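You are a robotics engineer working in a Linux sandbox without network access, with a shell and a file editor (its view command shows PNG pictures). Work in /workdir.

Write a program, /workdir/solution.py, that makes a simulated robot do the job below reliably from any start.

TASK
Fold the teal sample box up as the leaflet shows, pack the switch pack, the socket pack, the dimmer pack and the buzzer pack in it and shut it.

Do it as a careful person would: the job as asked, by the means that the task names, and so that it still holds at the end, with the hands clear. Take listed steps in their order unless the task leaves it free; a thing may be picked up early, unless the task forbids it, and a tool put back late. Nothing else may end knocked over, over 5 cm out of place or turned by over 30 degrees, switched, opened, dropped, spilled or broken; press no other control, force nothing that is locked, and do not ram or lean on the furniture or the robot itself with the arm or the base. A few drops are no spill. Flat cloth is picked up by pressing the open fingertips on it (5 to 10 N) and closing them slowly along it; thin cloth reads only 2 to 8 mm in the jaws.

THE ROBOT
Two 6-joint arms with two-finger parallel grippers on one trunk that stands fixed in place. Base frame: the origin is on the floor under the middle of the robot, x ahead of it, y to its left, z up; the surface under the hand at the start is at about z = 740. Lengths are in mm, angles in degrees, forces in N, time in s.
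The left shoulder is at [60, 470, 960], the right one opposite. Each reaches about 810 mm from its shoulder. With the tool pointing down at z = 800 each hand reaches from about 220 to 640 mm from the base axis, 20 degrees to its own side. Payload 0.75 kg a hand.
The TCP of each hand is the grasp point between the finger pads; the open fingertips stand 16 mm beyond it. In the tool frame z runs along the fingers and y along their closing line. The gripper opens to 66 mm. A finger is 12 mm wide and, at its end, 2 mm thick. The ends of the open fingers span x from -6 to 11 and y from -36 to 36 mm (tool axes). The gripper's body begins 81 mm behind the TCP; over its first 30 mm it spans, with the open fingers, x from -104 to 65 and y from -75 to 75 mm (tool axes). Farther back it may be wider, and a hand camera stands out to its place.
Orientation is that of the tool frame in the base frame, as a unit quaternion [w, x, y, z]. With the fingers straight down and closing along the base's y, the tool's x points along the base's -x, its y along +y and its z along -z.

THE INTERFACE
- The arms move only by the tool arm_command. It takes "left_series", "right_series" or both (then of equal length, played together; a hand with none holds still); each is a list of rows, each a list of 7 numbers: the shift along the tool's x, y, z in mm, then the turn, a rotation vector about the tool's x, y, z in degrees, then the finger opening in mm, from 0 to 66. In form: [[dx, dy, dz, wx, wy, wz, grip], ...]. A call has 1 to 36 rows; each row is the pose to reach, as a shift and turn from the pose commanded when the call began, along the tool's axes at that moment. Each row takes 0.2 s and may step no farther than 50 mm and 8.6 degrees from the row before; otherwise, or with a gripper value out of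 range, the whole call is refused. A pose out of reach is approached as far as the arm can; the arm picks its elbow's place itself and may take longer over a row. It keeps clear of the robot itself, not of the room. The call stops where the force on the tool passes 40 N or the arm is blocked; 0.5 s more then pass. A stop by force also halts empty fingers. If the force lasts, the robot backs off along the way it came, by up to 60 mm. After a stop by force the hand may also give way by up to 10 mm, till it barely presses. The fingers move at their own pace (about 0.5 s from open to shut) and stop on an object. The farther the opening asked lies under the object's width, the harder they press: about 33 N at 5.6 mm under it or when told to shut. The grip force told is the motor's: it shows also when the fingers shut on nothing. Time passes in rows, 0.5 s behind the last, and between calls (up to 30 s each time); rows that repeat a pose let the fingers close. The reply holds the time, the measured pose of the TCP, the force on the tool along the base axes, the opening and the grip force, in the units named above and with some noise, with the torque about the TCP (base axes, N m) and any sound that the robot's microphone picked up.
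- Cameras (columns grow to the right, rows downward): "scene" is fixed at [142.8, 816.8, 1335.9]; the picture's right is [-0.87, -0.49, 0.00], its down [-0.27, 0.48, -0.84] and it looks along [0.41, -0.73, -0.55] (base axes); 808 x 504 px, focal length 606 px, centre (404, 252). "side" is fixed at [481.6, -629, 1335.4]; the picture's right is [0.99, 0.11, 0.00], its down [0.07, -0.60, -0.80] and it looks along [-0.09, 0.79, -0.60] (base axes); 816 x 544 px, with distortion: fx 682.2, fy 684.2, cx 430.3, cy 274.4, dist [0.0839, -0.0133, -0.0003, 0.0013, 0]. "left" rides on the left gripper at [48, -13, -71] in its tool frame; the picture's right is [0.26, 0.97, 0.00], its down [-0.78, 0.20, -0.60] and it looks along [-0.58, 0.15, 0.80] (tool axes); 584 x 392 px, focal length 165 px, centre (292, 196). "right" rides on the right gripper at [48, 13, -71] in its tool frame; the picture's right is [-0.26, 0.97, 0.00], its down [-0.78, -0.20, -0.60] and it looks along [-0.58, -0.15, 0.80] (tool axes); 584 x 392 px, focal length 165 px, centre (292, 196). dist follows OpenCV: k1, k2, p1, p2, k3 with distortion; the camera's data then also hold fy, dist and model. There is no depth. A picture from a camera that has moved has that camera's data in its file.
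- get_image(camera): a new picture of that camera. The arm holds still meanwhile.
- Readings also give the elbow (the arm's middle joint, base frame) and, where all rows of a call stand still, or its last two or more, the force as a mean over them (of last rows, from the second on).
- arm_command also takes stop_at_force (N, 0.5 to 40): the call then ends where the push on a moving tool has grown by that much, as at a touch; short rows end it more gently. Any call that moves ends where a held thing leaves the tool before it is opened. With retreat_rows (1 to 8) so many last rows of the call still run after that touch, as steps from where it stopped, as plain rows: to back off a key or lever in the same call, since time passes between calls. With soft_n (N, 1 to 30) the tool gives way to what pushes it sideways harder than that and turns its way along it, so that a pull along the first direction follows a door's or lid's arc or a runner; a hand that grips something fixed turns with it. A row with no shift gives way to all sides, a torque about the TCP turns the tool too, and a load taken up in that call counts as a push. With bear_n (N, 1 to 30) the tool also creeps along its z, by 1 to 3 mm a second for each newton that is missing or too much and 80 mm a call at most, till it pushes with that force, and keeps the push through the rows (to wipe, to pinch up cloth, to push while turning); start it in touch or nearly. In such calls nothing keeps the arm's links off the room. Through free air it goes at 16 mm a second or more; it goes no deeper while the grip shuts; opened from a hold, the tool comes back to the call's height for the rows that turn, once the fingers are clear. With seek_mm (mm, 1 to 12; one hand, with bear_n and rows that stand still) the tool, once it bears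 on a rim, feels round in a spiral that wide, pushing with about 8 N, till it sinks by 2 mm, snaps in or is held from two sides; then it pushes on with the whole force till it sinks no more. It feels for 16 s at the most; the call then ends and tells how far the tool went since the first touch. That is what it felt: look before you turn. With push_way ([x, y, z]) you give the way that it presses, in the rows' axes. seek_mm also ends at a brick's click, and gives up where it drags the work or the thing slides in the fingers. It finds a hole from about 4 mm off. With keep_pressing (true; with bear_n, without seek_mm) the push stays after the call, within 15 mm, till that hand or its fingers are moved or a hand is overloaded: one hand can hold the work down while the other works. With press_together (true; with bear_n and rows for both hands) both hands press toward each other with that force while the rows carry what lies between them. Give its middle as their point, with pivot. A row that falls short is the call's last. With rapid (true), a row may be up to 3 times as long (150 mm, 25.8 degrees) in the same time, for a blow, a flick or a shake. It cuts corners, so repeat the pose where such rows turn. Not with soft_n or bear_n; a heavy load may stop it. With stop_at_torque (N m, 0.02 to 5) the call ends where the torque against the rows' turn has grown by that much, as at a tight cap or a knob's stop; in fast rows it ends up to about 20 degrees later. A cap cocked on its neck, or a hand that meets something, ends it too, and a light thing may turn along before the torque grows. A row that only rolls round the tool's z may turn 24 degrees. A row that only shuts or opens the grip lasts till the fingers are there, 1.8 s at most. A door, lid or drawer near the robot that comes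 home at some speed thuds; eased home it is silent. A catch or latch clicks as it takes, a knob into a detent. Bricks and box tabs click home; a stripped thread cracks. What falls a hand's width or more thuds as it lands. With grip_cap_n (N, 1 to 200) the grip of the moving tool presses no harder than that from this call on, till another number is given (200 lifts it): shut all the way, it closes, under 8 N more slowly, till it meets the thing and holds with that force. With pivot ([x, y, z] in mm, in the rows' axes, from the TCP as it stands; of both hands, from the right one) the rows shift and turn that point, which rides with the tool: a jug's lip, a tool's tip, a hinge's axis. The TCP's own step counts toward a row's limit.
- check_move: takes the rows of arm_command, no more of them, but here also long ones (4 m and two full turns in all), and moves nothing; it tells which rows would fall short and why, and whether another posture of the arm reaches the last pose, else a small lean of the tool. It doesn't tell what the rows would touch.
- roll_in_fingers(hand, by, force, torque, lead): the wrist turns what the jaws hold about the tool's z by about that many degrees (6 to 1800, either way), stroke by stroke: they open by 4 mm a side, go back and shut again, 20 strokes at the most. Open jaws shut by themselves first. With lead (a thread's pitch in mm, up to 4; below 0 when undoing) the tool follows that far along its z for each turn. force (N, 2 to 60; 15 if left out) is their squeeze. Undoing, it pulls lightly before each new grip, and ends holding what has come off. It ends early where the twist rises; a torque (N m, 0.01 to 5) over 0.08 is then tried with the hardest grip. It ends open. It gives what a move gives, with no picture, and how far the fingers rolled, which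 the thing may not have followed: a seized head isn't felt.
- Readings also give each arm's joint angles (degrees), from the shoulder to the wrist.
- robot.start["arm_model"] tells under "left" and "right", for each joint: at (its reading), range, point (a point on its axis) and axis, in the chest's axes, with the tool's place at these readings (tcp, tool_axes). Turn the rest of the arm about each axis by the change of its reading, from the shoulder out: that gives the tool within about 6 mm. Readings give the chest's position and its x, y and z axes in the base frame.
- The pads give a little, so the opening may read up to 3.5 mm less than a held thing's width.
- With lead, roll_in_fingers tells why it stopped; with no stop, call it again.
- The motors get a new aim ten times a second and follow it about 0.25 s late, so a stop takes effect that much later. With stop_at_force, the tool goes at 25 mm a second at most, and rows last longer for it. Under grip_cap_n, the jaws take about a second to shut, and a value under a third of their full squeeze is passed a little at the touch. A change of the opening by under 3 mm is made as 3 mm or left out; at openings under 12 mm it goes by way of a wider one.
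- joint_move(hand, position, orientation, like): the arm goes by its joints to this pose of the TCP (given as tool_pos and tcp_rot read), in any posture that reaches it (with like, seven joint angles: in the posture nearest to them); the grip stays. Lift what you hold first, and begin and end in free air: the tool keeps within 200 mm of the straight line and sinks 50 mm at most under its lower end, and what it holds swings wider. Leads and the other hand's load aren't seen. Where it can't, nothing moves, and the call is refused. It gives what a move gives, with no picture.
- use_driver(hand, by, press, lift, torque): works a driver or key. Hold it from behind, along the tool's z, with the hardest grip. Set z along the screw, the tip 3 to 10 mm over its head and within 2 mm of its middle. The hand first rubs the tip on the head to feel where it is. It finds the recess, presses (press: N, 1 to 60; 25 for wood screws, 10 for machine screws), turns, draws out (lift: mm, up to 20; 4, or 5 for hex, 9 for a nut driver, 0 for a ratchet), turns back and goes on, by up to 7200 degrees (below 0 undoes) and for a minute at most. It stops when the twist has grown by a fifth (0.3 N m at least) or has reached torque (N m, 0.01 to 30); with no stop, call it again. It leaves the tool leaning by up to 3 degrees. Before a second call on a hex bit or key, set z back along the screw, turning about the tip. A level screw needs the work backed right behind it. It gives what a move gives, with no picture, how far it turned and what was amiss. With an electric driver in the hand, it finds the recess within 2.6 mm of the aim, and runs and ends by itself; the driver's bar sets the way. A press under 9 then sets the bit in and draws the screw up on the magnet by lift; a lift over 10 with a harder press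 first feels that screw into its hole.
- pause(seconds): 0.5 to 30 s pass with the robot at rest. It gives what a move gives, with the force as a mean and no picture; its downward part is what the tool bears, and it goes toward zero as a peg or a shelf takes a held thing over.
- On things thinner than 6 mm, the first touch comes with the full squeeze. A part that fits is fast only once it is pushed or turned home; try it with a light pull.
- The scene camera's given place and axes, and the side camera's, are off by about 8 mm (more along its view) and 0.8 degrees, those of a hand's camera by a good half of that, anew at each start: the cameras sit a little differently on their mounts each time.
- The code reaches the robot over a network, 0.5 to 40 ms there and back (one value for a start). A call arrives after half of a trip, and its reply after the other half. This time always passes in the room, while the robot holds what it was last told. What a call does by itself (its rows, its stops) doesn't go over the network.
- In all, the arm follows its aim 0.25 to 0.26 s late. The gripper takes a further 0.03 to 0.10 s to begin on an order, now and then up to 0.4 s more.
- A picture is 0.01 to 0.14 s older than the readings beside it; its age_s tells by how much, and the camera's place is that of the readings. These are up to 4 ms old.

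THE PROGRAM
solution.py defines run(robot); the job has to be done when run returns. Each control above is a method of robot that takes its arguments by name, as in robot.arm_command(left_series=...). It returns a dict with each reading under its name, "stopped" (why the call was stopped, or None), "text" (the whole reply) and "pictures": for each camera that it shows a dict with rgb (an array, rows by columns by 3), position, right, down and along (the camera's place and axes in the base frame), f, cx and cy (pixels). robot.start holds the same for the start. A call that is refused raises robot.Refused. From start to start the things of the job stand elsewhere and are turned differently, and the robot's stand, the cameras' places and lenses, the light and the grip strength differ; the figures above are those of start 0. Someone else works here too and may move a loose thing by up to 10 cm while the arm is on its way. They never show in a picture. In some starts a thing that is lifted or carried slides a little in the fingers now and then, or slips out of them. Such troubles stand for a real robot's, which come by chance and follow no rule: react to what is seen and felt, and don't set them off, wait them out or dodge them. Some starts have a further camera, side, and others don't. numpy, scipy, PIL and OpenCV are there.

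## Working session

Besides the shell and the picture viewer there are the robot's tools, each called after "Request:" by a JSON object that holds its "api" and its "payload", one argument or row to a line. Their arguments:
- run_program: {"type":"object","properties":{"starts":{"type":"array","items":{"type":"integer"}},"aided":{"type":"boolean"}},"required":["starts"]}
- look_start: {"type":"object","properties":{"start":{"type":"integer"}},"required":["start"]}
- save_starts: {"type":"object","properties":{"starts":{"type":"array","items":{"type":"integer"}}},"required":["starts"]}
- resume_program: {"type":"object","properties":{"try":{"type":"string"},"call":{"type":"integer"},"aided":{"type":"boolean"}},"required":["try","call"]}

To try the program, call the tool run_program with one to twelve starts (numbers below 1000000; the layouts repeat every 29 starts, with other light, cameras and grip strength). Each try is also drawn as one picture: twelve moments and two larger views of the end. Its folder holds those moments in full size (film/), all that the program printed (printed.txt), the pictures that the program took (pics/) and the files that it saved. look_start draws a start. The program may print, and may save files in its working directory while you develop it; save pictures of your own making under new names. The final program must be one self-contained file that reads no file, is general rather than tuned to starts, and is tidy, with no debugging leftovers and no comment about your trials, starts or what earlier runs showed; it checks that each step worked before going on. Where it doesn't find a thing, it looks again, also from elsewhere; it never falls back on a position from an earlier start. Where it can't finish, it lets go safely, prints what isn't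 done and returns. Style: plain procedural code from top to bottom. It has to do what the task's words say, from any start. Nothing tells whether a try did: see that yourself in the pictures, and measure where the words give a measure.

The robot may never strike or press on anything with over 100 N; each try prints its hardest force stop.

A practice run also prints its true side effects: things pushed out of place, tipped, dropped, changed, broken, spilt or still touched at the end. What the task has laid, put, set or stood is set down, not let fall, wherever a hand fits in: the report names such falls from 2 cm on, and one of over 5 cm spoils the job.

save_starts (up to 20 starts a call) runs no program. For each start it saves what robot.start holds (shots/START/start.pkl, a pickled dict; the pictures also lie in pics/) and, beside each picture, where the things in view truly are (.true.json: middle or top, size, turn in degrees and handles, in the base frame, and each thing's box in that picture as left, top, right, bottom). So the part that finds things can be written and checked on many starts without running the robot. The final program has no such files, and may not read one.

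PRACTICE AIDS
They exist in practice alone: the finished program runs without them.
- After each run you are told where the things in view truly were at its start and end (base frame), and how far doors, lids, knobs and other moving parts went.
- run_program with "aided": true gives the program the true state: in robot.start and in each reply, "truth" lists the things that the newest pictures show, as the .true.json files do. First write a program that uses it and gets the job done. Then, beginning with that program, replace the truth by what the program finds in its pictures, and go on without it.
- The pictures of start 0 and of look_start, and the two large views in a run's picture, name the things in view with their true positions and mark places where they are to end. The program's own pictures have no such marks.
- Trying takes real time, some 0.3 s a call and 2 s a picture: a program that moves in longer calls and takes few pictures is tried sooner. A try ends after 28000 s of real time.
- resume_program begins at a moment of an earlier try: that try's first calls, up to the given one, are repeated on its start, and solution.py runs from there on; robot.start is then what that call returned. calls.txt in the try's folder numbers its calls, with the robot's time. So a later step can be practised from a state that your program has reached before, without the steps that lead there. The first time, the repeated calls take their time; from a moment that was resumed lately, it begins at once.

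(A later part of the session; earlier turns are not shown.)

Request:
{"api": "run_program", "payload": {
  "starts": [61,71,58,59,63,65,66,68,69,70,73,74],
  "aided": true
}}

```text
start 61: the program ran to its end; ended at 1271 s after 789 calls; force stops 0; side effects: none; picture: runs/066_start61/film.png
truly, at the start (base frame, mm): teal sample box middle [336.0, 114.0, 741.0], turned 71.0 degrees; switch pack middle [441.0, -99.0, 755.0], turned -171.0 degrees; teal sample box inside top [335.0, 115.0, 743.0], turned 71.0 degrees; socket pack middle [588.0, -69.0, 755.0], turned -77.0 degrees; dimmer pack middle [621.0, -182.0, 755.0], turned 55.0 degrees; buzzer pack middle [629.0, 58.0, 755.0], turned 75.0 degrees; teal sample box left front ear middle [391.0, -20.0, 741.0], turned to -0.0 degrees (shut 90.0, open 0.0); teal sample box left side middle [301.0, 11.0, 741.0], turned to -0.0 degrees (shut 90.0, open 0.0); teal sample box back wall middle [247.0, 144.0, 741.0], turned to -0.0 degrees (shut 90.0, open 0.0); teal sample box left back ear middle [213.0, 41.0, 741.0], turned to 0.0 degrees (shut 90.0, open 0.0); teal sample box wall top middle [453.0, 75.0, 741.0], turned to -0.0 degrees (shut 90.0, open 0.0); teal sample box inner wall middle [479.0, 66.0, 741.0], turned to -0.0 degrees (shut 90.0, open 0.0); teal sample box front wall middle [426.0, 84.0, 741.0], turned to -0.0 degrees (shut 90.0, open 0.0); teal sample box lid middle [163.0, 173.0, 741.0], turned to -0.0 degrees (shut 90.0, open 0.0); teal sample box right back ear middle [283.0, 247.0, 741.0], turned to 0.0 degrees (shut 90.0, open 0.0); teal sample box right side middle [371.0, 218.0, 741.0], turned to -0.0 degrees (shut 90.0, open 0.0)
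truly, at the end (base frame, mm): teal sample box middle [375.0, -42.0, 741.0], turned -1.0 degrees; switch pack middle [335.0, -64.0, 758.0], turned 178.0 degrees; teal sample box inside top [375.0, -41.0, 743.0], turned -1.0 degrees; socket pack middle [338.0, -11.0, 758.0], turned -1.0 degrees; dimmer pack middle [406.0, -65.0, 758.0], turned -1.0 degrees; buzzer pack middle [409.0, -12.0, 758.0], turned -2.0 degrees; leaflet middle [527.0, 352.0, 873.0], turned -36.0 degrees; teal sample box wall top middle [374.0, -108.0, 792.0], turned to 86.5 degrees (shut 90.0, open 0.0); teal sample box front wall middle [374.0, -112.0, 767.0], turned to 89.4 degrees (shut 90.0, open 0.0); teal sample box inner wall middle [374.0, -105.0, 767.0], turned to 92.6 degrees (shut 90.0, open 0.0); teal sample box lid flap middle [374.0, -101.0, 764.0], turned to 87.1 degrees (shut 90.0, open 0.0); teal sample box lid middle [375.0, -37.0, 788.0], turned to 93.0 degrees (shut 90.0, open 0.0); teal sample box left side middle [291.0, -41.0, 767.0], turned to 89.6 degrees (shut 90.0, open 0.0); teal sample box left lid wing middle [297.0, -38.0, 769.0], turned to 93.1 degrees (shut 90.0, open 0.0); teal sample box left back ear middle [320.0, 25.0, 767.0], turned to 89.6 degrees (shut 90.0, open 0.0); teal sample box back wall middle [376.0, 27.0, 767.0], turned to 89.9 degrees (shut 90.0, open 0.0)
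truly, parts that move: teal sample box left front ear turns from 90 (shut) to 0 (open) degrees: -0 at the start, -17.5 to 148.8 on the way, 89.6 at the end; teal sample box left side turns from 90 (shut) to 0 (open) degrees: -0 at the start, -0 to 143.1 on the way, 89.6 at the end; teal sample box back wall turns from 90 (shut) to 0 (open) degrees: -0 at the start, -5.1 to 90.6 on the way, 89.9 at the end; teal sample box left back ear turns from 90 (shut) to 0 (open) degrees: 0 at the start, -17.6 to 156.5 on the way, 89.6 at the end; teal sample box wall top turns from 90 (shut) to 0 (open) degrees: -0 at the start, -0.5 to 89.5 on the way, 86.5 at the end; teal sample box inner wall turns from 90 (shut) to 0 (open) degrees: -0 at the start, -0 to 122.2 on the way, 92.6 at the end; teal sample box front wall turns from 90 (shut) to 0 (open) degrees: -0 at the start, -6.1 to 90.6 on the way, 89.4 at the end; teal sample box lid turns from 90 (shut) to 0 (open) degrees: -0 at the start, -0.9 to 93 on the way, 93 at the end
0:29/94s 1:209/332s 2:236/387s 3:261/442s 4:310/541s 5:333/595s 6:429/734s 7:454/784s 8:626/1030s 9:658/1072s 10:689/1109s 11:722/1158s 12:756/1212s 13:787/1264s cpu 72 LS=90 LB=90 FW=89 WT=86 IW=93 BW=90 LID=93 LW=93 FL=87

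start 71: the program ran to its end; ended at 1436 s after 899 calls; force stops 0; side effects: none; picture: runs/066_start71/film.png
truly, at the start (base frame, mm): teal sample box middle [321.0, 156.0, 741.0], turned 18.0 degrees; switch pack middle [470.0, -73.0, 755.0], turned 93.0 degrees; teal sample box inside top [320.0, 158.0, 743.0], turned 18.0 degrees; socket pack middle [594.0, 129.0, 755.0], turned 79.0 degrees; dimmer pack middle [521.0, 12.0, 755.0], turned -125.0 degrees; buzzer pack middle [675.0, -152.0, 755.0], turned -156.0 degrees; teal sample box back wall middle [291.0, 246.0, 741.0], turned to -0.0 degrees (shut 90.0, open 0.0); teal sample box left front ear middle [247.0, 32.0, 741.0], turned to -0.0 degrees (shut 90.0, open 0.0); teal sample box front wall middle [350.0, 67.0, 741.0], turned to -0.0 degrees (shut 90.0, open 0.0); teal sample box left side middle [217.0, 122.0, 741.0], turned to -0.0 degrees (shut 90.0, open 0.0); teal sample box right side middle [424.0, 191.0, 741.0], turned to -0.0 degrees (shut 90.0, open 0.0); teal sample box inner wall middle [368.0, 13.0, 741.0], turned to 0.0 degrees (shut 90.0, open 0.0); teal sample box wall top middle [359.0, 40.0, 741.0], turned to -0.0 degrees (shut 90.0, open 0.0); teal sample box left back ear middle [188.0, 211.0, 741.0], turned to 0.0 degrees (shut 90.0, open 0.0); teal sample box right back ear middle [395.0, 280.0, 741.0], turned to 0.0 degrees (shut 90.0, open 0.0); teal sample box right front ear middle [454.0, 101.0, 741.0], turned to -0.0 degrees (shut 90.0, open 0.0)
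truly, at the end (base frame, mm): teal sample box middle [422.0, 20.0, 741.0], turned 15.0 degrees; switch pack middle [390.0, -11.0, 758.0], turned 14.0 degrees; teal sample box inside top [421.0, 22.0, 743.0], turned 15.0 degrees; socket pack middle [450.0, 63.0, 758.0], turned 15.0 degrees; dimmer pack middle [381.0, 42.0, 758.0], turned 15.0 degrees; buzzer pack middle [458.0, 6.0, 758.0], turned -164.0 degrees; leaflet middle [504.0, 434.0, 873.0], turned -61.0 degrees; teal sample box back wall middle [404.0, 87.0, 767.0], turned to 90.0 degrees (shut 90.0, open 0.0); teal sample box left back ear middle [350.0, 69.0, 767.0], turned to 89.6 degrees (shut 90.0, open 0.0); teal sample box right back ear middle [459.0, 98.0, 767.0], turned to 89.6 degrees (shut 90.0, open 0.0); teal sample box left front ear middle [386.0, -58.0, 767.0], turned to 89.6 degrees (shut 90.0, open 0.0); teal sample box wall top middle [439.0, -44.0, 792.0], turned to 86.8 degrees (shut 90.0, open 0.0); teal sample box front wall middle [440.0, -47.0, 767.0], turned to 89.4 degrees (shut 90.0, open 0.0); teal sample box lid middle [420.0, 25.0, 789.0], turned to 92.6 degrees (shut 90.0, open 0.0); teal sample box inner wall middle [438.0, -40.0, 767.0], turned to 92.4 degrees (shut 90.0, open 0.0); teal sample box left side middle [340.0, -2.0, 767.0], turned to 89.4 degrees (shut 90.0, open 0.0)
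truly, parts that move: teal sample box back wall turns from 90 (shut) to 0 (open) degrees: -0 at the start, -1.3 to 90.6 on the way, 90 at the end; teal sample box left front ear turns from 90 (shut) to 0 (open) degrees: -0 at the start, -10.2 to 156.3 on the way, 89.6 at the end; teal sample box front wall turns from 90 (shut) to 0 (open) degrees: -0 at the start, -12.3 to 90.8 on the way, 89.4 at the end; teal sample box left side turns from 90 (shut) to 0 (open) degrees: -0 at the start, -0 to 140 on the way, 89.4 at the end; teal sample box right side turns from 90 (shut) to 0 (open) degrees: -0 at the start, -0 to 142.2 on the way, 89.4 at the end; teal sample box inner wall turns from 90 (shut) to 0 (open) degrees: 0 at the start, 0 to 125.4 on the way, 92.4 at the end; teal sample box wall top turns from 90 (shut) to 0 (open) degrees: -0 at the start, -0.2 to 90.1 on the way, 86.8 at the end; teal sample box left back ear turns from 90 (shut) to 0 (open) degrees: 0 at the start, -10.2 to 150.6 on the way, 89.6 at the end
0:28/93s 1:243/371s 2:260/408s 3:277/445s 4:305/511s 5:315/538s 6:425/692s 7:445/735s 8:757/1238s 9:784/1268s 10:804/1294s 11:833/1338s 12:867/1378s 13:897/1430s cpu 99 LF=90 LB=90 RB=90 FW=89 WT=87 IW=92 BW=90 LID=93 FL=88

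start 58: the program ran to its end; ended at 1224 s after 809 calls; force stops 1, the hardest at 40 N; side effects: none; picture: runs/066_start58/film.png
truly, at the start (base frame, mm): teal sample box middle [437.0, 186.0, 741.0], turned -22.0 degrees; switch pack middle [525.0, -194.0, 755.0], turned -146.0 degrees; teal sample box inside top [438.0, 188.0, 743.0], turned -22.0 degrees; socket pack middle [400.0, -72.0, 755.0], turned 160.0 degrees; dimmer pack middle [495.0, -100.0, 755.0], turned -83.0 degrees; buzzer pack middle [598.0, -123.0, 755.0], turned 86.0 degrees; teal sample box left side middle [336.0, 227.0, 741.0], turned to -0.0 degrees (shut 90.0, open 0.0); teal sample box left front ear middle [301.0, 139.0, 741.0], turned to -0.0 degrees (shut 90.0, open 0.0); teal sample box front wall middle [402.0, 99.0, 741.0], turned to -0.0 degrees (shut 90.0, open 0.0); teal sample box wall top middle [391.0, 73.0, 741.0], turned to -0.0 degrees (shut 90.0, open 0.0); teal sample box left back ear middle [371.0, 314.0, 741.0], turned to 0.0 degrees (shut 90.0, open 0.0); teal sample box back wall middle [473.0, 274.0, 741.0], turned to -0.0 degrees (shut 90.0, open 0.0); teal sample box inner wall middle [381.0, 47.0, 741.0], turned to 0.0 degrees (shut 90.0, open 0.0); teal sample box right side middle [539.0, 145.0, 741.0], turned to -0.0 degrees (shut 90.0, open 0.0); teal sample box right front ear middle [503.0, 57.0, 741.0], turned to -0.0 degrees (shut 90.0, open 0.0); teal sample box right back ear middle [573.0, 232.0, 741.0], turned to 0.0 degrees (shut 90.0, open 0.0)
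truly, at the end (base frame, mm): teal sample box middle [381.0, 119.0, 741.0], turned -1.0 degrees; switch pack middle [346.0, 97.0, 758.0], turned 180.0 degrees; teal sample box inside top [381.0, 121.0, 743.0], turned -1.0 degrees; socket pack middle [343.0, 156.0, 758.0], turned 180.0 degrees; dimmer pack middle [414.0, 156.0, 758.0], turned 0.0 degrees; buzzer pack middle [413.0, 107.0, 758.0], turned 180.0 degrees; teal sample box left back ear middle [325.0, 186.0, 767.0], turned to 89.5 degrees (shut 90.0, open 0.0); teal sample box back wall middle [382.0, 189.0, 767.0], turned to 88.4 degrees (shut 90.0, open 0.0); teal sample box lid middle [381.0, 125.0, 790.0], turned to 92.9 degrees (shut 90.0, open 0.0); teal sample box right back ear middle [438.0, 184.0, 767.0], turned to 89.5 degrees (shut 90.0, open 0.0); teal sample box left lid wing middle [302.0, 124.0, 771.0], turned to 91.8 degrees (shut 90.0, open 0.0); teal sample box left side middle [297.0, 120.0, 767.0], turned to 89.4 degrees (shut 90.0, open 0.0); teal sample box right lid wing middle [458.0, 122.0, 771.0], turned to 97.1 degrees (shut 90.0, open 0.0); teal sample box right side middle [465.0, 118.0, 767.0], turned to 89.4 degrees (shut 90.0, open 0.0); teal sample box wall top middle [380.0, 53.0, 792.0], turned to 89.4 degrees (shut 90.0, open 0.0); teal sample box lid flap middle [380.0, 61.0, 768.0], turned to 87.0 degrees (shut 90.0, open 0.0)
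truly, parts that move: teal sample box left side turns from 90 (shut) to 0 (open) degrees: -0 at the start, -0 to 139.8 on the way, 89.4 at the end; teal sample box left front ear turns from 90 (shut) to 0 (open) degrees: -0 at the start, -11.2 to 149.2 on the way, 89.6 at the end; teal sample box front wall turns from 90 (shut) to 0 (open) degrees: -0 at the start, -4.7 to 90.8 on the way, 89.4 at the end; teal sample box wall top turns from 90 (shut) to 0 (open) degrees: -0 at the start, -0.2 to 90.7 on the way, 89.4 at the end; teal sample box left back ear turns from 90 (shut) to 0 (open) degrees: 0 at the start, -11.2 to 159.6 on the way, 89.5 at the end; teal sample box back wall turns from 90 (shut) to 0 (open) degrees: -0 at the start, -1 to 90.6 on the way, 88.4 at the end; teal sample box inner wall turns from 90 (shut) to 0 (open) degrees: 0 at the start, 0 to 120.5 on the way, 89.8 at the end; teal sample box right side turns from 90 (shut) to 0 (open) degrees: -0 at the start, -0 to 143.6 on the way, 89.4 at the end
0:28/85s 1:216/326s 2:244/387s 3:275/451s 4:293/490s 5:306/520s 6:461/735s 7:486/780s 8:652/997s 9:672/1027s 10:707/1068s 11:743/1123s 12:777/1167s 13:807/1217s cpu 65 LS=89 RS=89 LB=90 RB=90 WT=89 BW=88 LID=93 LW=92 RW=97 FL=87

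start 59: the program ran to its end; ended at 1290 s after 811 calls; force stops 0; side effects: none; picture: runs/066_start59/film.png
truly, at the start (base frame, mm): teal sample box middle [368.0, 171.0, 741.0], turned -19.0 degrees; switch pack middle [454.0, -152.0, 755.0], turned -85.0 degrees; teal sample box inside top [368.0, 172.0, 743.0], turned -19.0 degrees; socket pack middle [346.0, -218.0, 755.0], turned -96.0 degrees; dimmer pack middle [400.0, -311.0, 755.0], turned -65.0 degrees; buzzer pack middle [342.0, -131.0, 755.0], turned -145.0 degrees; teal sample box front wall middle [337.0, 82.0, 741.0], turned to -0.0 degrees (shut 90.0, open 0.0); teal sample box wall top middle [327.0, 55.0, 741.0], turned to -0.0 degrees (shut 90.0, open 0.0); teal sample box inner wall middle [318.0, 28.0, 741.0], turned to -0.0 degrees (shut 90.0, open 0.0); teal sample box right front ear middle [439.0, 45.0, 741.0], turned to -0.0 degrees (shut 90.0, open 0.0); teal sample box left front ear middle [233.0, 117.0, 741.0], turned to -0.0 degrees (shut 90.0, open 0.0); teal sample box right side middle [471.0, 134.0, 741.0], turned to -0.0 degrees (shut 90.0, open 0.0); teal sample box left side middle [265.0, 207.0, 741.0], turned to -0.0 degrees (shut 90.0, open 0.0); teal sample box back wall middle [399.0, 260.0, 741.0], turned to -0.0 degrees (shut 90.0, open 0.0); teal sample box right back ear middle [501.0, 223.0, 741.0], turned to 0.0 degrees (shut 90.0, open 0.0); teal sample box left back ear middle [296.0, 295.0, 741.0], turned to 0.0 degrees (shut 90.0, open 0.0)
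truly, at the end (base frame, mm): teal sample box middle [392.0, 126.0, 741.0], turned -4.0 degrees; switch pack middle [350.0, 114.0, 758.0], turned 171.0 degrees; teal sample box inside top [393.0, 128.0, 743.0], turned -4.0 degrees; socket pack middle [428.0, 159.0, 758.0], turned -6.0 degrees; dimmer pack middle [357.0, 163.0, 758.0], turned -6.0 degrees; buzzer pack middle [423.0, 109.0, 758.0], turned -5.0 degrees; teal sample box left back ear middle [342.0, 196.0, 767.0], turned to 89.5 degrees (shut 90.0, open 0.0); teal sample box back wall middle [398.0, 196.0, 767.0], turned to 87.6 degrees (shut 90.0, open 0.0); teal sample box left lid wing middle [314.0, 137.0, 772.0], turned to 92.1 degrees (shut 90.0, open 0.0); teal sample box lid middle [393.0, 133.0, 790.0], turned to 93.5 degrees (shut 90.0, open 0.0); teal sample box left side middle [308.0, 133.0, 767.0], turned to 89.4 degrees (shut 90.0, open 0.0); teal sample box right back ear middle [454.0, 188.0, 767.0], turned to 89.5 degrees (shut 90.0, open 0.0); teal sample box right lid wing middle [470.0, 125.0, 772.0], turned to 95.0 degrees (shut 90.0, open 0.0); teal sample box wall top middle [387.0, 61.0, 792.0], turned to 83.7 degrees (shut 90.0, open 0.0); teal sample box left front ear middle [333.0, 65.0, 767.0], turned to 89.6 degrees (shut 90.0, open 0.0); teal sample box right side middle [476.0, 120.0, 767.0], turned to 89.4 degrees (shut 90.0, open 0.0)
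truly, parts that move: teal sample box front wall turns from 90 (shut) to 0 (open) degrees: -0 at the start, -2.3 to 90.6 on the way, 89.5 at the end; teal sample box wall top turns from 90 (shut) to 0 (open) degrees: -0 at the start, -0.2 to 84.3 on the way, 83.7 at the end; teal sample box inner wall turns from 90 (shut) to 0 (open) degrees: -0 at the start, -0 to 125.8 on the way, 95.4 at the end; teal sample box right front ear turns from 90 (shut) to 0 (open) degrees: -0 at the start, -16.8 to 159.1 on the way, 89.6 at the end; teal sample box left front ear turns from 90 (shut) to 0 (open) degrees: -0 at the start, -12.3 to 153.1 on the way, 89.6 at the end; teal sample box right side turns from 90 (shut) to 0 (open) degrees: -0 at the start, -0 to 142.6 on the way, 89.4 at the end; teal sample box left side turns from 90 (shut) to 0 (open) degrees: -0 at the start, -0 to 140.5 on the way, 89.4 at the end; teal sample box back wall turns from 90 (shut) to 0 (open) degrees: -0 at the start, -0.7 to 90.6 on the way, 87.6 at the end
0:28/86s 1:234/364s 2:249/397s 3:269/439s 4:286/484s 5:296/514s 6:418/688s 7:439/730s 8:665/1059s 9:686/1090s 10:720/1142s 11:751/1185s 12:780/1232s 13:809/1282s cpu 75 LS=89 RS=89 LF=90 LB=90 RB=90 WT=84 BW=88 LID=94 LW=92 RW=95

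start 63: the program ran to its end; ended at 1331 s after 858 calls; force stops 3, the hardest at 48 N; side effects: none; picture: runs/066_start63/film.png
truly, at the start (base frame, mm): teal sample box middle [436.0, 237.0, 741.0], turned -8.0 degrees; switch pack middle [529.0, -136.0, 755.0], turned 66.0 degrees; teal sample box inside top [436.0, 238.0, 743.0], turned -8.0 degrees; socket pack middle [390.0, -95.0, 755.0], turned 142.0 degrees; dimmer pack middle [362.0, -213.0, 755.0], turned -118.0 degrees; buzzer pack middle [455.0, -179.0, 755.0], turned -106.0 degrees; teal sample box left front ear middle [314.0, 159.0, 741.0], turned to -0.0 degrees (shut 90.0, open 0.0); teal sample box inner wall middle [414.0, 88.0, 741.0], turned to -0.0 degrees (shut 90.0, open 0.0); teal sample box wall top middle [418.0, 115.0, 741.0], turned to -0.0 degrees (shut 90.0, open 0.0); teal sample box front wall middle [422.0, 143.0, 741.0], turned to -0.0 degrees (shut 90.0, open 0.0); teal sample box left side middle [328.0, 253.0, 741.0], turned to -0.0 degrees (shut 90.0, open 0.0); teal sample box right front ear middle [530.0, 127.0, 741.0], turned to -0.0 degrees (shut 90.0, open 0.0); teal sample box left back ear middle [342.0, 345.0, 741.0], turned to 0.0 degrees (shut 90.0, open 0.0); teal sample box right side middle [544.0, 221.0, 741.0], turned to -0.0 degrees (shut 90.0, open 0.0); teal sample box back wall middle [450.0, 330.0, 741.0], turned to -0.0 degrees (shut 90.0, open 0.0)
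truly, at the end (base frame, mm): teal sample box middle [377.0, 123.0, 741.0], turned -4.0 degrees; switch pack middle [336.0, 98.0, 758.0], turned 178.0 degrees; teal sample box inside top [377.0, 125.0, 743.0], turned -4.0 degrees; socket pack middle [423.0, 157.0, 758.0], turned 177.0 degrees; dimmer pack middle [344.0, 161.0, 758.0], turned -4.0 degrees; buzzer pack middle [408.0, 104.0, 758.0], turned -5.0 degrees; teal sample box left back ear middle [325.0, 193.0, 767.0], turned to 89.5 degrees (shut 90.0, open 0.0); teal sample box back wall middle [381.0, 192.0, 767.0], turned to 88.8 degrees (shut 90.0, open 0.0); teal sample box lid middle [377.0, 129.0, 788.0], turned to 94.2 degrees (shut 90.0, open 0.0); teal sample box left lid wing middle [298.0, 132.0, 769.0], turned to 92.5 degrees (shut 90.0, open 0.0); teal sample box right back ear middle [437.0, 185.0, 767.0], turned to 89.5 degrees (shut 90.0, open 0.0); teal sample box left side middle [293.0, 129.0, 767.0], turned to 89.6 degrees (shut 90.0, open 0.0); teal sample box right lid wing middle [454.0, 122.0, 769.0], turned to 97.7 degrees (shut 90.0, open 0.0); teal sample box wall top middle [372.0, 57.0, 792.0], turned to 89.3 degrees (shut 90.0, open 0.0); teal sample box right side middle [461.0, 117.0, 767.0], turned to 89.6 degrees (shut 90.0, open 0.0); teal sample box left front ear middle [317.0, 61.0, 767.0], turned to 89.6 degrees (shut 90.0, open 0.0)
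truly, parts that move: teal sample box left front ear turns from 90 (shut) to 0 (open) degrees: -0 at the start, -8.6 to 152.9 on the way, 89.6 at the end; teal sample box inner wall turns from 90 (shut) to 0 (open) degrees: -0 at the start, -0 to 120.9 on the way, 89.9 at the end; teal sample box wall top turns from 90 (shut) to 0 (open) degrees: -0 at the start, -0.2 to 94.4 on the way, 89.3 at the end; teal sample box front wall turns from 90 (shut) to 0 (open) degrees: -0 at the start, -11.7 to 91.5 on the way, 89.4 at the end; teal sample box left side turns from 90 (shut) to 0 (open) degrees: -0 at the start, -0 to 139.2 on the way, 89.6 at the end; teal sample box right front ear turns from 90 (shut) to 0 (open) degrees: -0 at the start, -14.6 to 155.2 on the way, 89.6 at the end; teal sample box left back ear turns from 90 (shut) to 0 (open) degrees: 0 at the start, -8.6 to 153.6 on the way, 89.5 at the end; teal sample box right side turns from 90 (shut) to 0 (open) degrees: -0 at the start, -0 to 142.4 on the way, 89.6 at the end
0:26/86s 1:222/332s 2:257/403s 3:286/465s 4:304/512s 5:321/557s 6:433/721s 7:456/763s 8:645/1019s 9:667/1051s 10:711/1106s 11:788/1217s 12:822/1263s 13:856/1324s cpu 72 LS=90 RS=90 LF=90 LB=90 RB=90 WT=89 BW=89 LID=94 LW=92 RW=98

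start 65: the program ran to its end; ended at 1113 s after 728 calls; force stops 0; side effects: none; picture: runs/066_start65/film.png
truly, at the start (base frame, mm): teal sample box middle [381.0, 102.0, 741.0], turned 11.0 degrees; switch pack middle [435.0, -199.0, 755.0], turned -145.0 degrees; teal sample box inside top [380.0, 104.0, 743.0], turned 11.0 degrees; socket pack middle [555.0, -286.0, 755.0], turned 17.0 degrees; dimmer pack middle [507.0, -76.0, 755.0], turned 6.0 degrees; buzzer pack middle [379.0, -278.0, 755.0], turned -180.0 degrees; teal sample box left side middle [274.0, 81.0, 741.0], turned to -0.0 degrees (shut 90.0, open 0.0); teal sample box front wall middle [399.0, 10.0, 741.0], turned to -0.0 degrees (shut 90.0, open 0.0); teal sample box back wall middle [362.0, 195.0, 741.0], turned to -0.0 degrees (shut 90.0, open 0.0); teal sample box left front ear middle [292.0, -12.0, 741.0], turned to -0.0 degrees (shut 90.0, open 0.0); teal sample box left back ear middle [256.0, 173.0, 741.0], turned to 0.0 degrees (shut 90.0, open 0.0); teal sample box wall top middle [405.0, -18.0, 741.0], turned to -0.0 degrees (shut 90.0, open 0.0); teal sample box right side middle [488.0, 123.0, 741.0], turned to -0.0 degrees (shut 90.0, open 0.0); teal sample box inner wall middle [410.0, -46.0, 741.0], turned to -0.0 degrees (shut 90.0, open 0.0); teal sample box right front ear middle [506.0, 30.0, 741.0], turned to -0.0 degrees (shut 90.0, open 0.0); teal sample box right back ear middle [469.0, 215.0, 741.0], turned to 0.0 degrees (shut 90.0, open 0.0)
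truly, at the end (base frame, mm): teal sample box middle [380.0, 127.0, 741.0], turned -1.0 degrees; switch pack middle [345.0, 108.0, 758.0], turned 179.0 degrees; teal sample box inside top [380.0, 129.0, 743.0], turned -1.0 degrees; socket pack middle [346.0, 162.0, 758.0], turned -1.0 degrees; dimmer pack middle [413.0, 165.0, 758.0], turned -3.0 degrees; teal sample box left back ear middle [326.0, 194.0, 767.0], turned to 89.4 degrees (shut 90.0, open 0.0); teal sample box back wall middle [382.0, 197.0, 767.0], turned to 87.7 degrees (shut 90.0, open 0.0); teal sample box lid middle [380.0, 134.0, 790.0], turned to 93.4 degrees (shut 90.0, open 0.0); teal sample box left lid wing middle [302.0, 133.0, 772.0], turned to 94.1 degrees (shut 90.0, open 0.0); teal sample box right back ear middle [438.0, 191.0, 767.0], turned to 89.4 degrees (shut 90.0, open 0.0); teal sample box left side middle [296.0, 129.0, 767.0], turned to 89.4 degrees (shut 90.0, open 0.0); teal sample box right lid wing middle [458.0, 129.0, 772.0], turned to 97.1 degrees (shut 90.0, open 0.0); teal sample box wall top middle [379.0, 61.0, 792.0], turned to 87.9 degrees (shut 90.0, open 0.0); teal sample box right side middle [464.0, 125.0, 767.0], turned to 89.6 degrees (shut 90.0, open 0.0); teal sample box lid flap middle [379.0, 69.0, 768.0], turned to 86.4 degrees (shut 90.0, open 0.0); teal sample box inner wall middle [379.0, 65.0, 767.0], turned to 91.2 degrees (shut 90.0, open 0.0)
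truly, parts that move: teal sample box left side turns from 90 (shut) to 0 (open) degrees: -0 at the start, -0 to 142.3 on the way, 89.4 at the end; teal sample box front wall turns from 90 (shut) to 0 (open) degrees: -0 at the start, -3.2 to 91.1 on the way, 89.4 at the end; teal sample box back wall turns from 90 (shut) to 0 (open) degrees: -0 at the start, -1.3 to 90.6 on the way, 87.7 at the end; teal sample box left front ear turns from 90 (shut) to 0 (open) degrees: -0 at the start, -16.6 to 148.3 on the way, 89.6 at the end; teal sample box left back ear turns from 90 (shut) to 0 (open) degrees: 0 at the start, -16.7 to 157.9 on the way, 89.4 at the end; teal sample box wall top turns from 90 (shut) to 0 (open) degrees: -0 at the start, -0.1 to 91.8 on the way, 87.9 at the end; teal sample box right side turns from 90 (shut) to 0 (open) degrees: -0 at the start, -0 to 141.9 on the way, 89.6 at the end; teal sample box inner wall turns from 90 (shut) to 0 (open) degrees: -0 at the start, -0 to 136.3 on the way, 91.2 at the end
0:29/88s 1:204/316s 2:227/367s 3:244/406s 4:261/444s 5:271/471s 6:369/604s 7:389/644s 8:563/874s 9:595/919s 10:628/967s 11:661/1011s 12:696/1056s 13:726/1106s cpu 59 LS=89 RS=90 LB=89 RB=89 WT=88 BW=88 LID=93 LW=94 RW=97 FL=86

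start 66: the program ran to its end; ended at 1199 s after 793 calls; force stops 3, the hardest at 48 N; side effects: none; picture: runs/066_start66/film.png
truly, at the start (base frame, mm): teal sample box middle [431.0, 108.0, 741.0], turned -23.0 degrees; switch pack middle [339.0, -170.0, 755.0], turned -98.0 degrees; teal sample box inside top [431.0, 110.0, 743.0], turned -23.0 degrees; socket pack middle [478.0, -188.0, 755.0], turned -71.0 degrees; dimmer pack middle [412.0, -114.0, 755.0], turned 178.0 degrees; buzzer pack middle [600.0, -104.0, 755.0], turned -136.0 degrees; teal sample box left side middle [330.0, 151.0, 741.0], turned to -0.0 degrees (shut 90.0, open 0.0); teal sample box left back ear middle [367.0, 237.0, 741.0], turned to 0.0 degrees (shut 90.0, open 0.0); teal sample box back wall middle [467.0, 195.0, 741.0], turned to -0.0 degrees (shut 90.0, open 0.0); teal sample box left front ear middle [293.0, 63.0, 741.0], turned to -0.0 degrees (shut 90.0, open 0.0); teal sample box front wall middle [394.0, 22.0, 741.0], turned to -0.0 degrees (shut 90.0, open 0.0); teal sample box left lid wing middle [412.0, 318.0, 741.0], turned to 0.0 degrees (shut 90.0, open 0.0); teal sample box lid middle [502.0, 277.0, 741.0], turned to -0.0 degrees (shut 90.0, open 0.0); teal sample box wall top middle [383.0, -5.0, 741.0], turned to -0.0 degrees (shut 90.0, open 0.0); teal sample box right side middle [531.0, 66.0, 741.0], turned to -0.0 degrees (shut 90.0, open 0.0); teal sample box right back ear middle [567.0, 153.0, 741.0], turned to 0.0 degrees (shut 90.0, open 0.0)
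truly, at the end (base frame, mm): teal sample box middle [395.0, 138.0, 741.0], turned -1.0 degrees; switch pack middle [432.0, 176.0, 758.0], turned -1.0 degrees; teal sample box inside top [395.0, 140.0, 743.0], turned -1.0 degrees; socket pack middle [358.0, 124.0, 758.0], turned -1.0 degrees; dimmer pack middle [359.0, 177.0, 758.0], turned 178.0 degrees; buzzer pack middle [430.0, 121.0, 758.0], turned 178.0 degrees; teal sample box left back ear middle [340.0, 205.0, 767.0], turned to 89.6 degrees (shut 90.0, open 0.0); teal sample box back wall middle [396.0, 207.0, 767.0], turned to 90.0 degrees (shut 90.0, open 0.0); teal sample box lid middle [395.0, 143.0, 789.0], turned to 92.0 degrees (shut 90.0, open 0.0); teal sample box left lid wing middle [317.0, 142.0, 770.0], turned to 94.8 degrees (shut 90.0, open 0.0); teal sample box right back ear middle [452.0, 203.0, 767.0], turned to 89.6 degrees (shut 90.0, open 0.0); teal sample box left side middle [311.0, 139.0, 767.0], turned to 89.4 degrees (shut 90.0, open 0.0); teal sample box right lid wing middle [473.0, 139.0, 771.0], turned to 95.8 degrees (shut 90.0, open 0.0); teal sample box wall top middle [394.0, 72.0, 792.0], turned to 85.6 degrees (shut 90.0, open 0.0); teal sample box right side middle [479.0, 137.0, 767.0], turned to 89.4 degrees (shut 90.0, open 0.0); teal sample box left front ear middle [339.0, 73.0, 767.0], turned to 89.6 degrees (shut 90.0, open 0.0)
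truly, parts that move: teal sample box left side turns from 90 (shut) to 0 (open) degrees: -0 at the start, -0 to 141.5 on the way, 89.4 at the end; teal sample box left back ear turns from 90 (shut) to 0 (open) degrees: 0 at the start, -14.4 to 157.9 on the way, 89.6 at the end; teal sample box back wall turns from 90 (shut) to 0 (open) degrees: -0 at the start, -0.9 to 90.7 on the way, 90 at the end; teal sample box left front ear turns from 90 (shut) to 0 (open) degrees: -0 at the start, -14.1 to 155.3 on the way, 89.6 at the end; teal sample box front wall turns from 90 (shut) to 0 (open) degrees: -0 at the start, -11 to 90.6 on the way, 89.4 at the end; teal sample box left lid wing turns from 90 (shut) to 0 (open) degrees: 0 at the start, 0 to 172 on the way, 94.8 at the end; teal sample box lid turns from 90 (shut) to 0 (open) degrees: -0 at the start, -0.4 to 92 on the way, 92 at the end; teal sample box wall top turns from 90 (shut) to 0 (open) degrees: -0 at the start, -0.5 to 86.4 on the way, 85.6 at the end
0:28/83s 1:246/370s 2:262/404s 3:287/462s 4:312/518s 5:322/545s 6:443/704s 7:465/745s 8:618/944s 9:653/1002s 10:694/1057s 11:727/1100s 12:762/1144s 13:791/1192s cpu 65 LS=89 RS=89 LF=90 LB=90 RB=90 WT=86 BW=90 LID=92 LW=95 RW=96

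start 68: the program ran to its end; ended at 1275 s after 812 calls; force stops 2, the hardest at 40 N; side effects: none; picture: runs/066_start68/film.png
truly, at the start (base frame, mm): teal sample box middle [442.0, 204.0, 741.0], turned 2.0 degrees; switch pack middle [366.0, -226.0, 755.0], turned -60.0 degrees; teal sample box inside top [442.0, 205.0, 743.0], turned 2.0 degrees; socket pack middle [544.0, -164.0, 755.0], turned -43.0 degrees; dimmer pack middle [375.0, -101.0, 755.0], turned 14.0 degrees; buzzer pack middle [626.0, -232.0, 755.0], turned 63.0 degrees; teal sample box left front ear middle [336.0, 106.0, 741.0], turned to -0.0 degrees (shut 90.0, open 0.0); teal sample box left side middle [333.0, 201.0, 741.0], turned to -0.0 degrees (shut 90.0, open 0.0); teal sample box front wall middle [445.0, 110.0, 741.0], turned to -0.0 degrees (shut 90.0, open 0.0); teal sample box wall top middle [446.0, 81.0, 741.0], turned to -0.0 degrees (shut 90.0, open 0.0); teal sample box inner wall middle [446.0, 53.0, 741.0], turned to -0.0 degrees (shut 90.0, open 0.0); teal sample box left back ear middle [331.0, 295.0, 741.0], turned to 0.0 degrees (shut 90.0, open 0.0); teal sample box back wall middle [440.0, 298.0, 741.0], turned to -0.0 degrees (shut 90.0, open 0.0); teal sample box right front ear middle [554.0, 112.0, 741.0], turned to -0.0 degrees (shut 90.0, open 0.0); teal sample box right side middle [551.0, 207.0, 741.0], turned to -0.0 degrees (shut 90.0, open 0.0); teal sample box left lid wing middle [339.0, 387.0, 741.0], turned to 0.0 degrees (shut 90.0, open 0.0)
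truly, at the end (base frame, mm): teal sample box middle [402.0, 113.0, 741.0], turned -4.0 degrees; switch pack middle [362.0, 102.0, 758.0], turned 177.0 degrees; teal sample box inside top [402.0, 114.0, 743.0], turned -4.0 degrees; socket pack middle [367.0, 153.0, 758.0], turned -5.0 degrees; dimmer pack middle [435.0, 144.0, 758.0], turned -6.0 degrees; buzzer pack middle [432.0, 93.0, 758.0], turned 175.0 degrees; teal sample box left back ear middle [351.0, 183.0, 767.0], turned to 89.6 degrees (shut 90.0, open 0.0); teal sample box back wall middle [407.0, 182.0, 767.0], turned to 90.0 degrees (shut 90.0, open 0.0); teal sample box left lid wing middle [322.0, 121.0, 772.0], turned to 87.8 degrees (shut 90.0, open 0.0); teal sample box left side middle [317.0, 119.0, 767.0], turned to 89.2 degrees (shut 90.0, open 0.0); teal sample box lid middle [402.0, 118.0, 791.0], turned to 90.5 degrees (shut 90.0, open 0.0); teal sample box right back ear middle [463.0, 174.0, 767.0], turned to 89.6 degrees (shut 90.0, open 0.0); teal sample box right lid wing middle [478.0, 109.0, 772.0], turned to 97.8 degrees (shut 90.0, open 0.0); teal sample box wall top middle [396.0, 47.0, 792.0], turned to 86.7 degrees (shut 90.0, open 0.0); teal sample box left front ear middle [342.0, 51.0, 767.0], turned to 89.6 degrees (shut 90.0, open 0.0); teal sample box right side middle [486.0, 106.0, 767.0], turned to 89.2 degrees (shut 90.0, open 0.0)
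truly, parts that move: teal sample box left front ear turns from 90 (shut) to 0 (open) degrees: -0 at the start, -9.8 to 150.3 on the way, 89.6 at the end; teal sample box left side turns from 90 (shut) to 0 (open) degrees: -0 at the start, -0 to 139.6 on the way, 89.2 at the end; teal sample box front wall turns from 90 (shut) to 0 (open) degrees: -0 at the start, -10.7 to 90.6 on the way, 89.4 at the end; teal sample box wall top turns from 90 (shut) to 0 (open) degrees: -0 at the start, -0.2 to 86.8 on the way, 86.7 at the end; teal sample box inner wall turns from 90 (shut) to 0 (open) degrees: -0 at the start, -0 to 125.1 on the way, 92.5 at the end; teal sample box left back ear turns from 90 (shut) to 0 (open) degrees: 0 at the start, -9.8 to 158.6 on the way, 89.6 at the end; teal sample box back wall turns from 90 (shut) to 0 (open) degrees: -0 at the start, -1.1 to 90.6 on the way, 90 at the end; teal sample box right front ear turns from 90 (shut) to 0 (open) degrees: -0 at the start, -19.5 to 149.2 on the way, 89.6 at the end
0:26/82s 1:211/326s 2:238/386s 3:267/449s 4:290/503s 5:300/531s 6:469/783s 7:491/826s 8:650/1042s 9:669/1070s 10:699/1108s 11:744/1168s 12:779/1216s 13:810/1268s cpu 64 LS=89 RS=89 LF=90 LB=90 RB=90 WT=87 BW=90 LID=90 LW=88 RW=98

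start 69: the program ran to its end; ended at 1215 s after 818 calls; force stops 1, the hardest at 40 N; side effects: none; picture: runs/066_start69/film.png
truly, at the start (base frame, mm): teal sample box middle [396.0, 187.0, 741.0], turned -44.0 degrees; switch pack middle [486.0, -136.0, 755.0], turned 10.0 degrees; teal sample box inside top [397.0, 188.0, 743.0], turned -44.0 degrees; socket pack middle [633.0, -119.0, 755.0], turned -146.0 degrees; dimmer pack middle [498.0, -38.0, 755.0], turned 129.0 degrees; buzzer pack middle [382.0, -122.0, 755.0], turned 162.0 degrees; teal sample box front wall middle [331.0, 118.0, 741.0], turned to -0.0 degrees (shut 90.0, open 0.0); teal sample box wall top middle [311.0, 98.0, 741.0], turned to -0.0 degrees (shut 90.0, open 0.0); teal sample box left front ear middle [251.0, 193.0, 741.0], turned to -0.0 degrees (shut 90.0, open 0.0); teal sample box inner wall middle [292.0, 78.0, 741.0], turned to -0.0 degrees (shut 90.0, open 0.0); teal sample box left side middle [317.0, 262.0, 741.0], turned to -0.0 degrees (shut 90.0, open 0.0); teal sample box right front ear middle [409.0, 43.0, 741.0], turned to -0.0 degrees (shut 90.0, open 0.0); teal sample box right side middle [475.0, 111.0, 741.0], turned to -0.0 degrees (shut 90.0, open 0.0); teal sample box back wall middle [461.0, 255.0, 741.0], turned to -0.0 degrees (shut 90.0, open 0.0); teal sample box left back ear middle [382.0, 330.0, 741.0], turned to 0.0 degrees (shut 90.0, open 0.0); teal sample box right back ear middle [539.0, 179.0, 741.0], turned to 0.0 degrees (shut 90.0, open 0.0)
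truly, at the end (base frame, mm): teal sample box middle [386.0, 110.0, 741.0], turned 0.0 degrees; switch pack middle [350.0, 87.0, 758.0], turned -1.0 degrees; teal sample box inside top [386.0, 112.0, 743.0], turned 0.0 degrees; socket pack middle [347.0, 149.0, 758.0], turned 179.0 degrees; dimmer pack middle [417.0, 147.0, 758.0], turned 178.0 degrees; buzzer pack middle [419.0, 92.0, 758.0], turned 179.0 degrees; teal sample box left back ear middle [330.0, 177.0, 767.0], turned to 89.6 degrees (shut 90.0, open 0.0); teal sample box back wall middle [387.0, 179.0, 767.0], turned to 90.0 degrees (shut 90.0, open 0.0); teal sample box right back ear middle [443.0, 176.0, 767.0], turned to 89.6 degrees (shut 90.0, open 0.0); teal sample box lid middle [386.0, 115.0, 790.0], turned to 91.4 degrees (shut 90.0, open 0.0); teal sample box left lid wing middle [308.0, 113.0, 771.0], turned to 93.4 degrees (shut 90.0, open 0.0); teal sample box left side middle [302.0, 111.0, 767.0], turned to 89.3 degrees (shut 90.0, open 0.0); teal sample box right lid wing middle [463.0, 112.0, 771.0], turned to 97.8 degrees (shut 90.0, open 0.0); teal sample box right side middle [470.0, 110.0, 767.0], turned to 89.3 degrees (shut 90.0, open 0.0); teal sample box wall top middle [386.0, 44.0, 792.0], turned to 89.1 degrees (shut 90.0, open 0.0); teal sample box left front ear middle [331.0, 45.0, 767.0], turned to 89.6 degrees (shut 90.0, open 0.0)
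truly, parts that move: teal sample box front wall turns from 90 (shut) to 0 (open) degrees: -0 at the start, -12.1 to 90.9 on the way, 89.4 at the end; teal sample box wall top turns from 90 (shut) to 0 (open) degrees: -0 at the start, -0.1 to 90.4 on the way, 89.1 at the end; teal sample box left front ear turns from 90 (shut) to 0 (open) degrees: -0 at the start, -11.4 to 152.4 on the way, 89.6 at the end; teal sample box inner wall turns from 90 (shut) to 0 (open) degrees: -0 at the start, -0 to 119.8 on the way, 90 at the end; teal sample box left side turns from 90 (shut) to 0 (open) degrees: -0 at the start, -0 to 140.5 on the way, 89.3 at the end; teal sample box right front ear turns from 90 (shut) to 0 (open) degrees: -0 at the start, -16 to 147.9 on the way, 89.6 at the end; teal sample box right side turns from 90 (shut) to 0 (open) degrees: -0 at the start, -0 to 142.4 on the way, 89.3 at the end; teal sample box back wall turns from 90 (shut) to 0 (open) degrees: -0 at the start, -2.3 to 90.7 on the way, 90 at the end
0:28/83s 1:237/357s 2:253/394s 3:277/448s 4:296/496s 5:309/525s 6:446/710s 7:472/760s 8:652/994s 9:673/1019s 10:715/1068s 11:750/1114s 12:785/1156s 13:816/1208s cpu 57 LS=89 RS=89 LF=90 LB=90 RB=90 WT=89 BW=90 LID=91 LW=93 RW=98

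start 70: the program ran to its end; ended at 1298 s after 828 calls; force stops 1, the hardest at 57 N; side effects: none; picture: runs/066_start70/film.png
truly, at the start (base frame, mm): teal sample box middle [342.0, 135.0, 741.0], turned 2.0 degrees; switch pack middle [289.0, -103.0, 755.0], turned 126.0 degrees; teal sample box inside top [342.0, 137.0, 743.0], turned 2.0 degrees; socket pack middle [395.0, -298.0, 755.0], turned 74.0 degrees; dimmer pack middle [409.0, -164.0, 755.0], turned -136.0 degrees; buzzer pack middle [501.0, -19.0, 755.0], turned 100.0 degrees; teal sample box front wall middle [346.0, 41.0, 741.0], turned to -0.0 degrees (shut 90.0, open 0.0); teal sample box wall top middle [347.0, 13.0, 741.0], turned to -0.0 degrees (shut 90.0, open 0.0); teal sample box inner wall middle [348.0, -15.0, 741.0], turned to -0.0 degrees (shut 90.0, open 0.0); teal sample box right side middle [451.0, 139.0, 741.0], turned to -0.0 degrees (shut 90.0, open 0.0); teal sample box left side middle [233.0, 131.0, 741.0], turned to -0.0 degrees (shut 90.0, open 0.0); teal sample box right front ear middle [455.0, 44.0, 741.0], turned to -0.0 degrees (shut 90.0, open 0.0); teal sample box left front ear middle [237.0, 36.0, 741.0], turned to -0.0 degrees (shut 90.0, open 0.0); teal sample box back wall middle [338.0, 229.0, 741.0], turned to -0.0 degrees (shut 90.0, open 0.0); teal sample box right back ear middle [447.0, 233.0, 741.0], turned to 0.0 degrees (shut 90.0, open 0.0); teal sample box left back ear middle [229.0, 225.0, 741.0], turned to 0.0 degrees (shut 90.0, open 0.0)
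truly, at the end (base frame, mm): teal sample box middle [387.0, 128.0, 741.0], turned -3.0 degrees; teal sample box inside top [387.0, 129.0, 743.0], turned -3.0 degrees; socket pack middle [423.0, 160.0, 758.0], turned 177.0 degrees; dimmer pack middle [354.0, 166.0, 758.0], turned 176.0 degrees; buzzer pack middle [420.0, 108.0, 758.0], turned 177.0 degrees; teal sample box left back ear middle [335.0, 196.0, 767.0], turned to 89.7 degrees (shut 90.0, open 0.0); teal sample box back wall middle [391.0, 196.0, 767.0], turned to 90.1 degrees (shut 90.0, open 0.0); teal sample box lid middle [387.0, 132.0, 788.0], turned to 92.7 degrees (shut 90.0, open 0.0); teal sample box left lid wing middle [309.0, 135.0, 770.0], turned to 93.9 degrees (shut 90.0, open 0.0); teal sample box right back ear middle [447.0, 190.0, 767.0], turned to 89.7 degrees (shut 90.0, open 0.0); teal sample box left side middle [303.0, 132.0, 767.0], turned to 89.5 degrees (shut 90.0, open 0.0); teal sample box right lid wing middle [464.0, 126.0, 770.0], turned to 97.1 degrees (shut 90.0, open 0.0); teal sample box wall top middle [383.0, 62.0, 792.0], turned to 88.0 degrees (shut 90.0, open 0.0); teal sample box right side middle [471.0, 123.0, 767.0], turned to 89.5 degrees (shut 90.0, open 0.0); teal sample box left front ear middle [328.0, 65.0, 767.0], turned to 89.6 degrees (shut 90.0, open 0.0); teal sample box lid flap middle [384.0, 69.0, 765.0], turned to 87.5 degrees (shut 90.0, open 0.0)
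truly, parts that move: teal sample box front wall turns from 90 (shut) to 0 (open) degrees: -0 at the start, -12.4 to 91.1 on the way, 89.4 at the end; teal sample box wall top turns from 90 (shut) to 0 (open) degrees: -0 at the start, -0.2 to 89.3 on the way, 88 at the end; teal sample box inner wall turns from 90 (shut) to 0 (open) degrees: -0 at the start, -0 to 125.5 on the way, 91.2 at the end; teal sample box right side turns from 90 (shut) to 0 (open) degrees: -0 at the start, -0 to 141 on the way, 89.5 at the end; teal sample box left side turns from 90 (shut) to 0 (open) degrees: -0 at the start, -0 to 141 on the way, 89.5 at the end; teal sample box right front ear turns from 90 (shut) to 0 (open) degrees: -0 at the start, -12.7 to 156.7 on the way, 89.6 at the end; teal sample box left front ear turns from 90 (shut) to 0 (open) degrees: -0 at the start, -13.4 to 150.1 on the way, 89.6 at the end; teal sample box back wall turns from 90 (shut) to 0 (open) degrees: -0 at the start, -22.2 to 90.7 on the way, 90.1 at the end
0:29/89s 1:226/348s 2:262/417s 3:281/456s 4:305/512s 5:323/558s 6:475/785s 7:501/833s 8:670/1059s 9:692/1090s 10:727/1148s 11:761/1195s 12:797/1241s 13:826/1291s cpu 66 LS=90 RS=90 LF=90 LB=90 RB=90 WT=88 BW=90 LID=93 LW=94 RW=97

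start 73: the program ran to its end; ended at 1311 s after 865 calls; force stops 1, the hardest at 53 N; side effects: none; picture: runs/066_start73/film.png
truly, at the start (base frame, mm): teal sample box middle [428.0, 32.0, 741.0], turned 34.0 degrees; switch pack middle [422.0, -307.0, 755.0], turned 155.0 degrees; teal sample box inside top [427.0, 34.0, 743.0], turned 34.0 degrees; socket pack middle [342.0, -206.0, 755.0], turned -25.0 degrees; dimmer pack middle [493.0, -193.0, 755.0], turned -6.0 degrees; buzzer pack middle [269.0, -98.0, 755.0], turned -138.0 degrees; teal sample box back wall middle [376.0, 111.0, 741.0], turned to -0.0 degrees (shut 90.0, open 0.0); teal sample box left back ear middle [286.0, 50.0, 741.0], turned to 0.0 degrees (shut 90.0, open 0.0); teal sample box left side middle [337.0, -28.0, 741.0], turned to -0.0 degrees (shut 90.0, open 0.0); teal sample box lid middle [327.0, 185.0, 741.0], turned to -0.0 degrees (shut 90.0, open 0.0); teal sample box left lid wing middle [243.0, 133.0, 741.0], turned to 0.0 degrees (shut 90.0, open 0.0); teal sample box right back ear middle [467.0, 171.0, 741.0], turned to 0.0 degrees (shut 90.0, open 0.0); teal sample box right side middle [519.0, 93.0, 741.0], turned to -0.0 degrees (shut 90.0, open 0.0); teal sample box right lid wing middle [407.0, 242.0, 741.0], turned to 0.0 degrees (shut 90.0, open 0.0); teal sample box front wall middle [480.0, -46.0, 741.0], turned to -0.0 degrees (shut 90.0, open 0.0); teal sample box left front ear middle [390.0, -107.0, 741.0], turned to -0.0 degrees (shut 90.0, open 0.0)
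truly, at the end (base frame, mm): teal sample box middle [383.0, 121.0, 741.0], turned -2.0 degrees; switch pack middle [349.0, 102.0, 758.0], turned 179.0 degrees; teal sample box inside top [383.0, 123.0, 743.0], turned -2.0 degrees; socket pack middle [348.0, 160.0, 758.0], turned -2.0 degrees; dimmer pack middle [417.0, 98.0, 758.0], turned -3.0 degrees; buzzer pack middle [416.0, 156.0, 758.0], turned 177.0 degrees; teal sample box left back ear middle [329.0, 189.0, 767.0], turned to 89.4 degrees (shut 90.0, open 0.0); teal sample box back wall middle [386.0, 191.0, 767.0], turned to 87.6 degrees (shut 90.0, open 0.0); teal sample box lid middle [383.0, 128.0, 790.0], turned to 93.4 degrees (shut 90.0, open 0.0); teal sample box left lid wing middle [304.0, 129.0, 772.0], turned to 90.7 degrees (shut 90.0, open 0.0); teal sample box right back ear middle [442.0, 185.0, 767.0], turned to 89.4 degrees (shut 90.0, open 0.0); teal sample box left side middle [299.0, 125.0, 767.0], turned to 89.4 degrees (shut 90.0, open 0.0); teal sample box right lid wing middle [461.0, 122.0, 772.0], turned to 96.1 degrees (shut 90.0, open 0.0); teal sample box wall top middle [380.0, 55.0, 792.0], turned to 87.4 degrees (shut 90.0, open 0.0); teal sample box right side middle [467.0, 118.0, 767.0], turned to 89.4 degrees (shut 90.0, open 0.0); teal sample box left front ear middle [325.0, 58.0, 767.0], turned to 89.6 degrees (shut 90.0, open 0.0)
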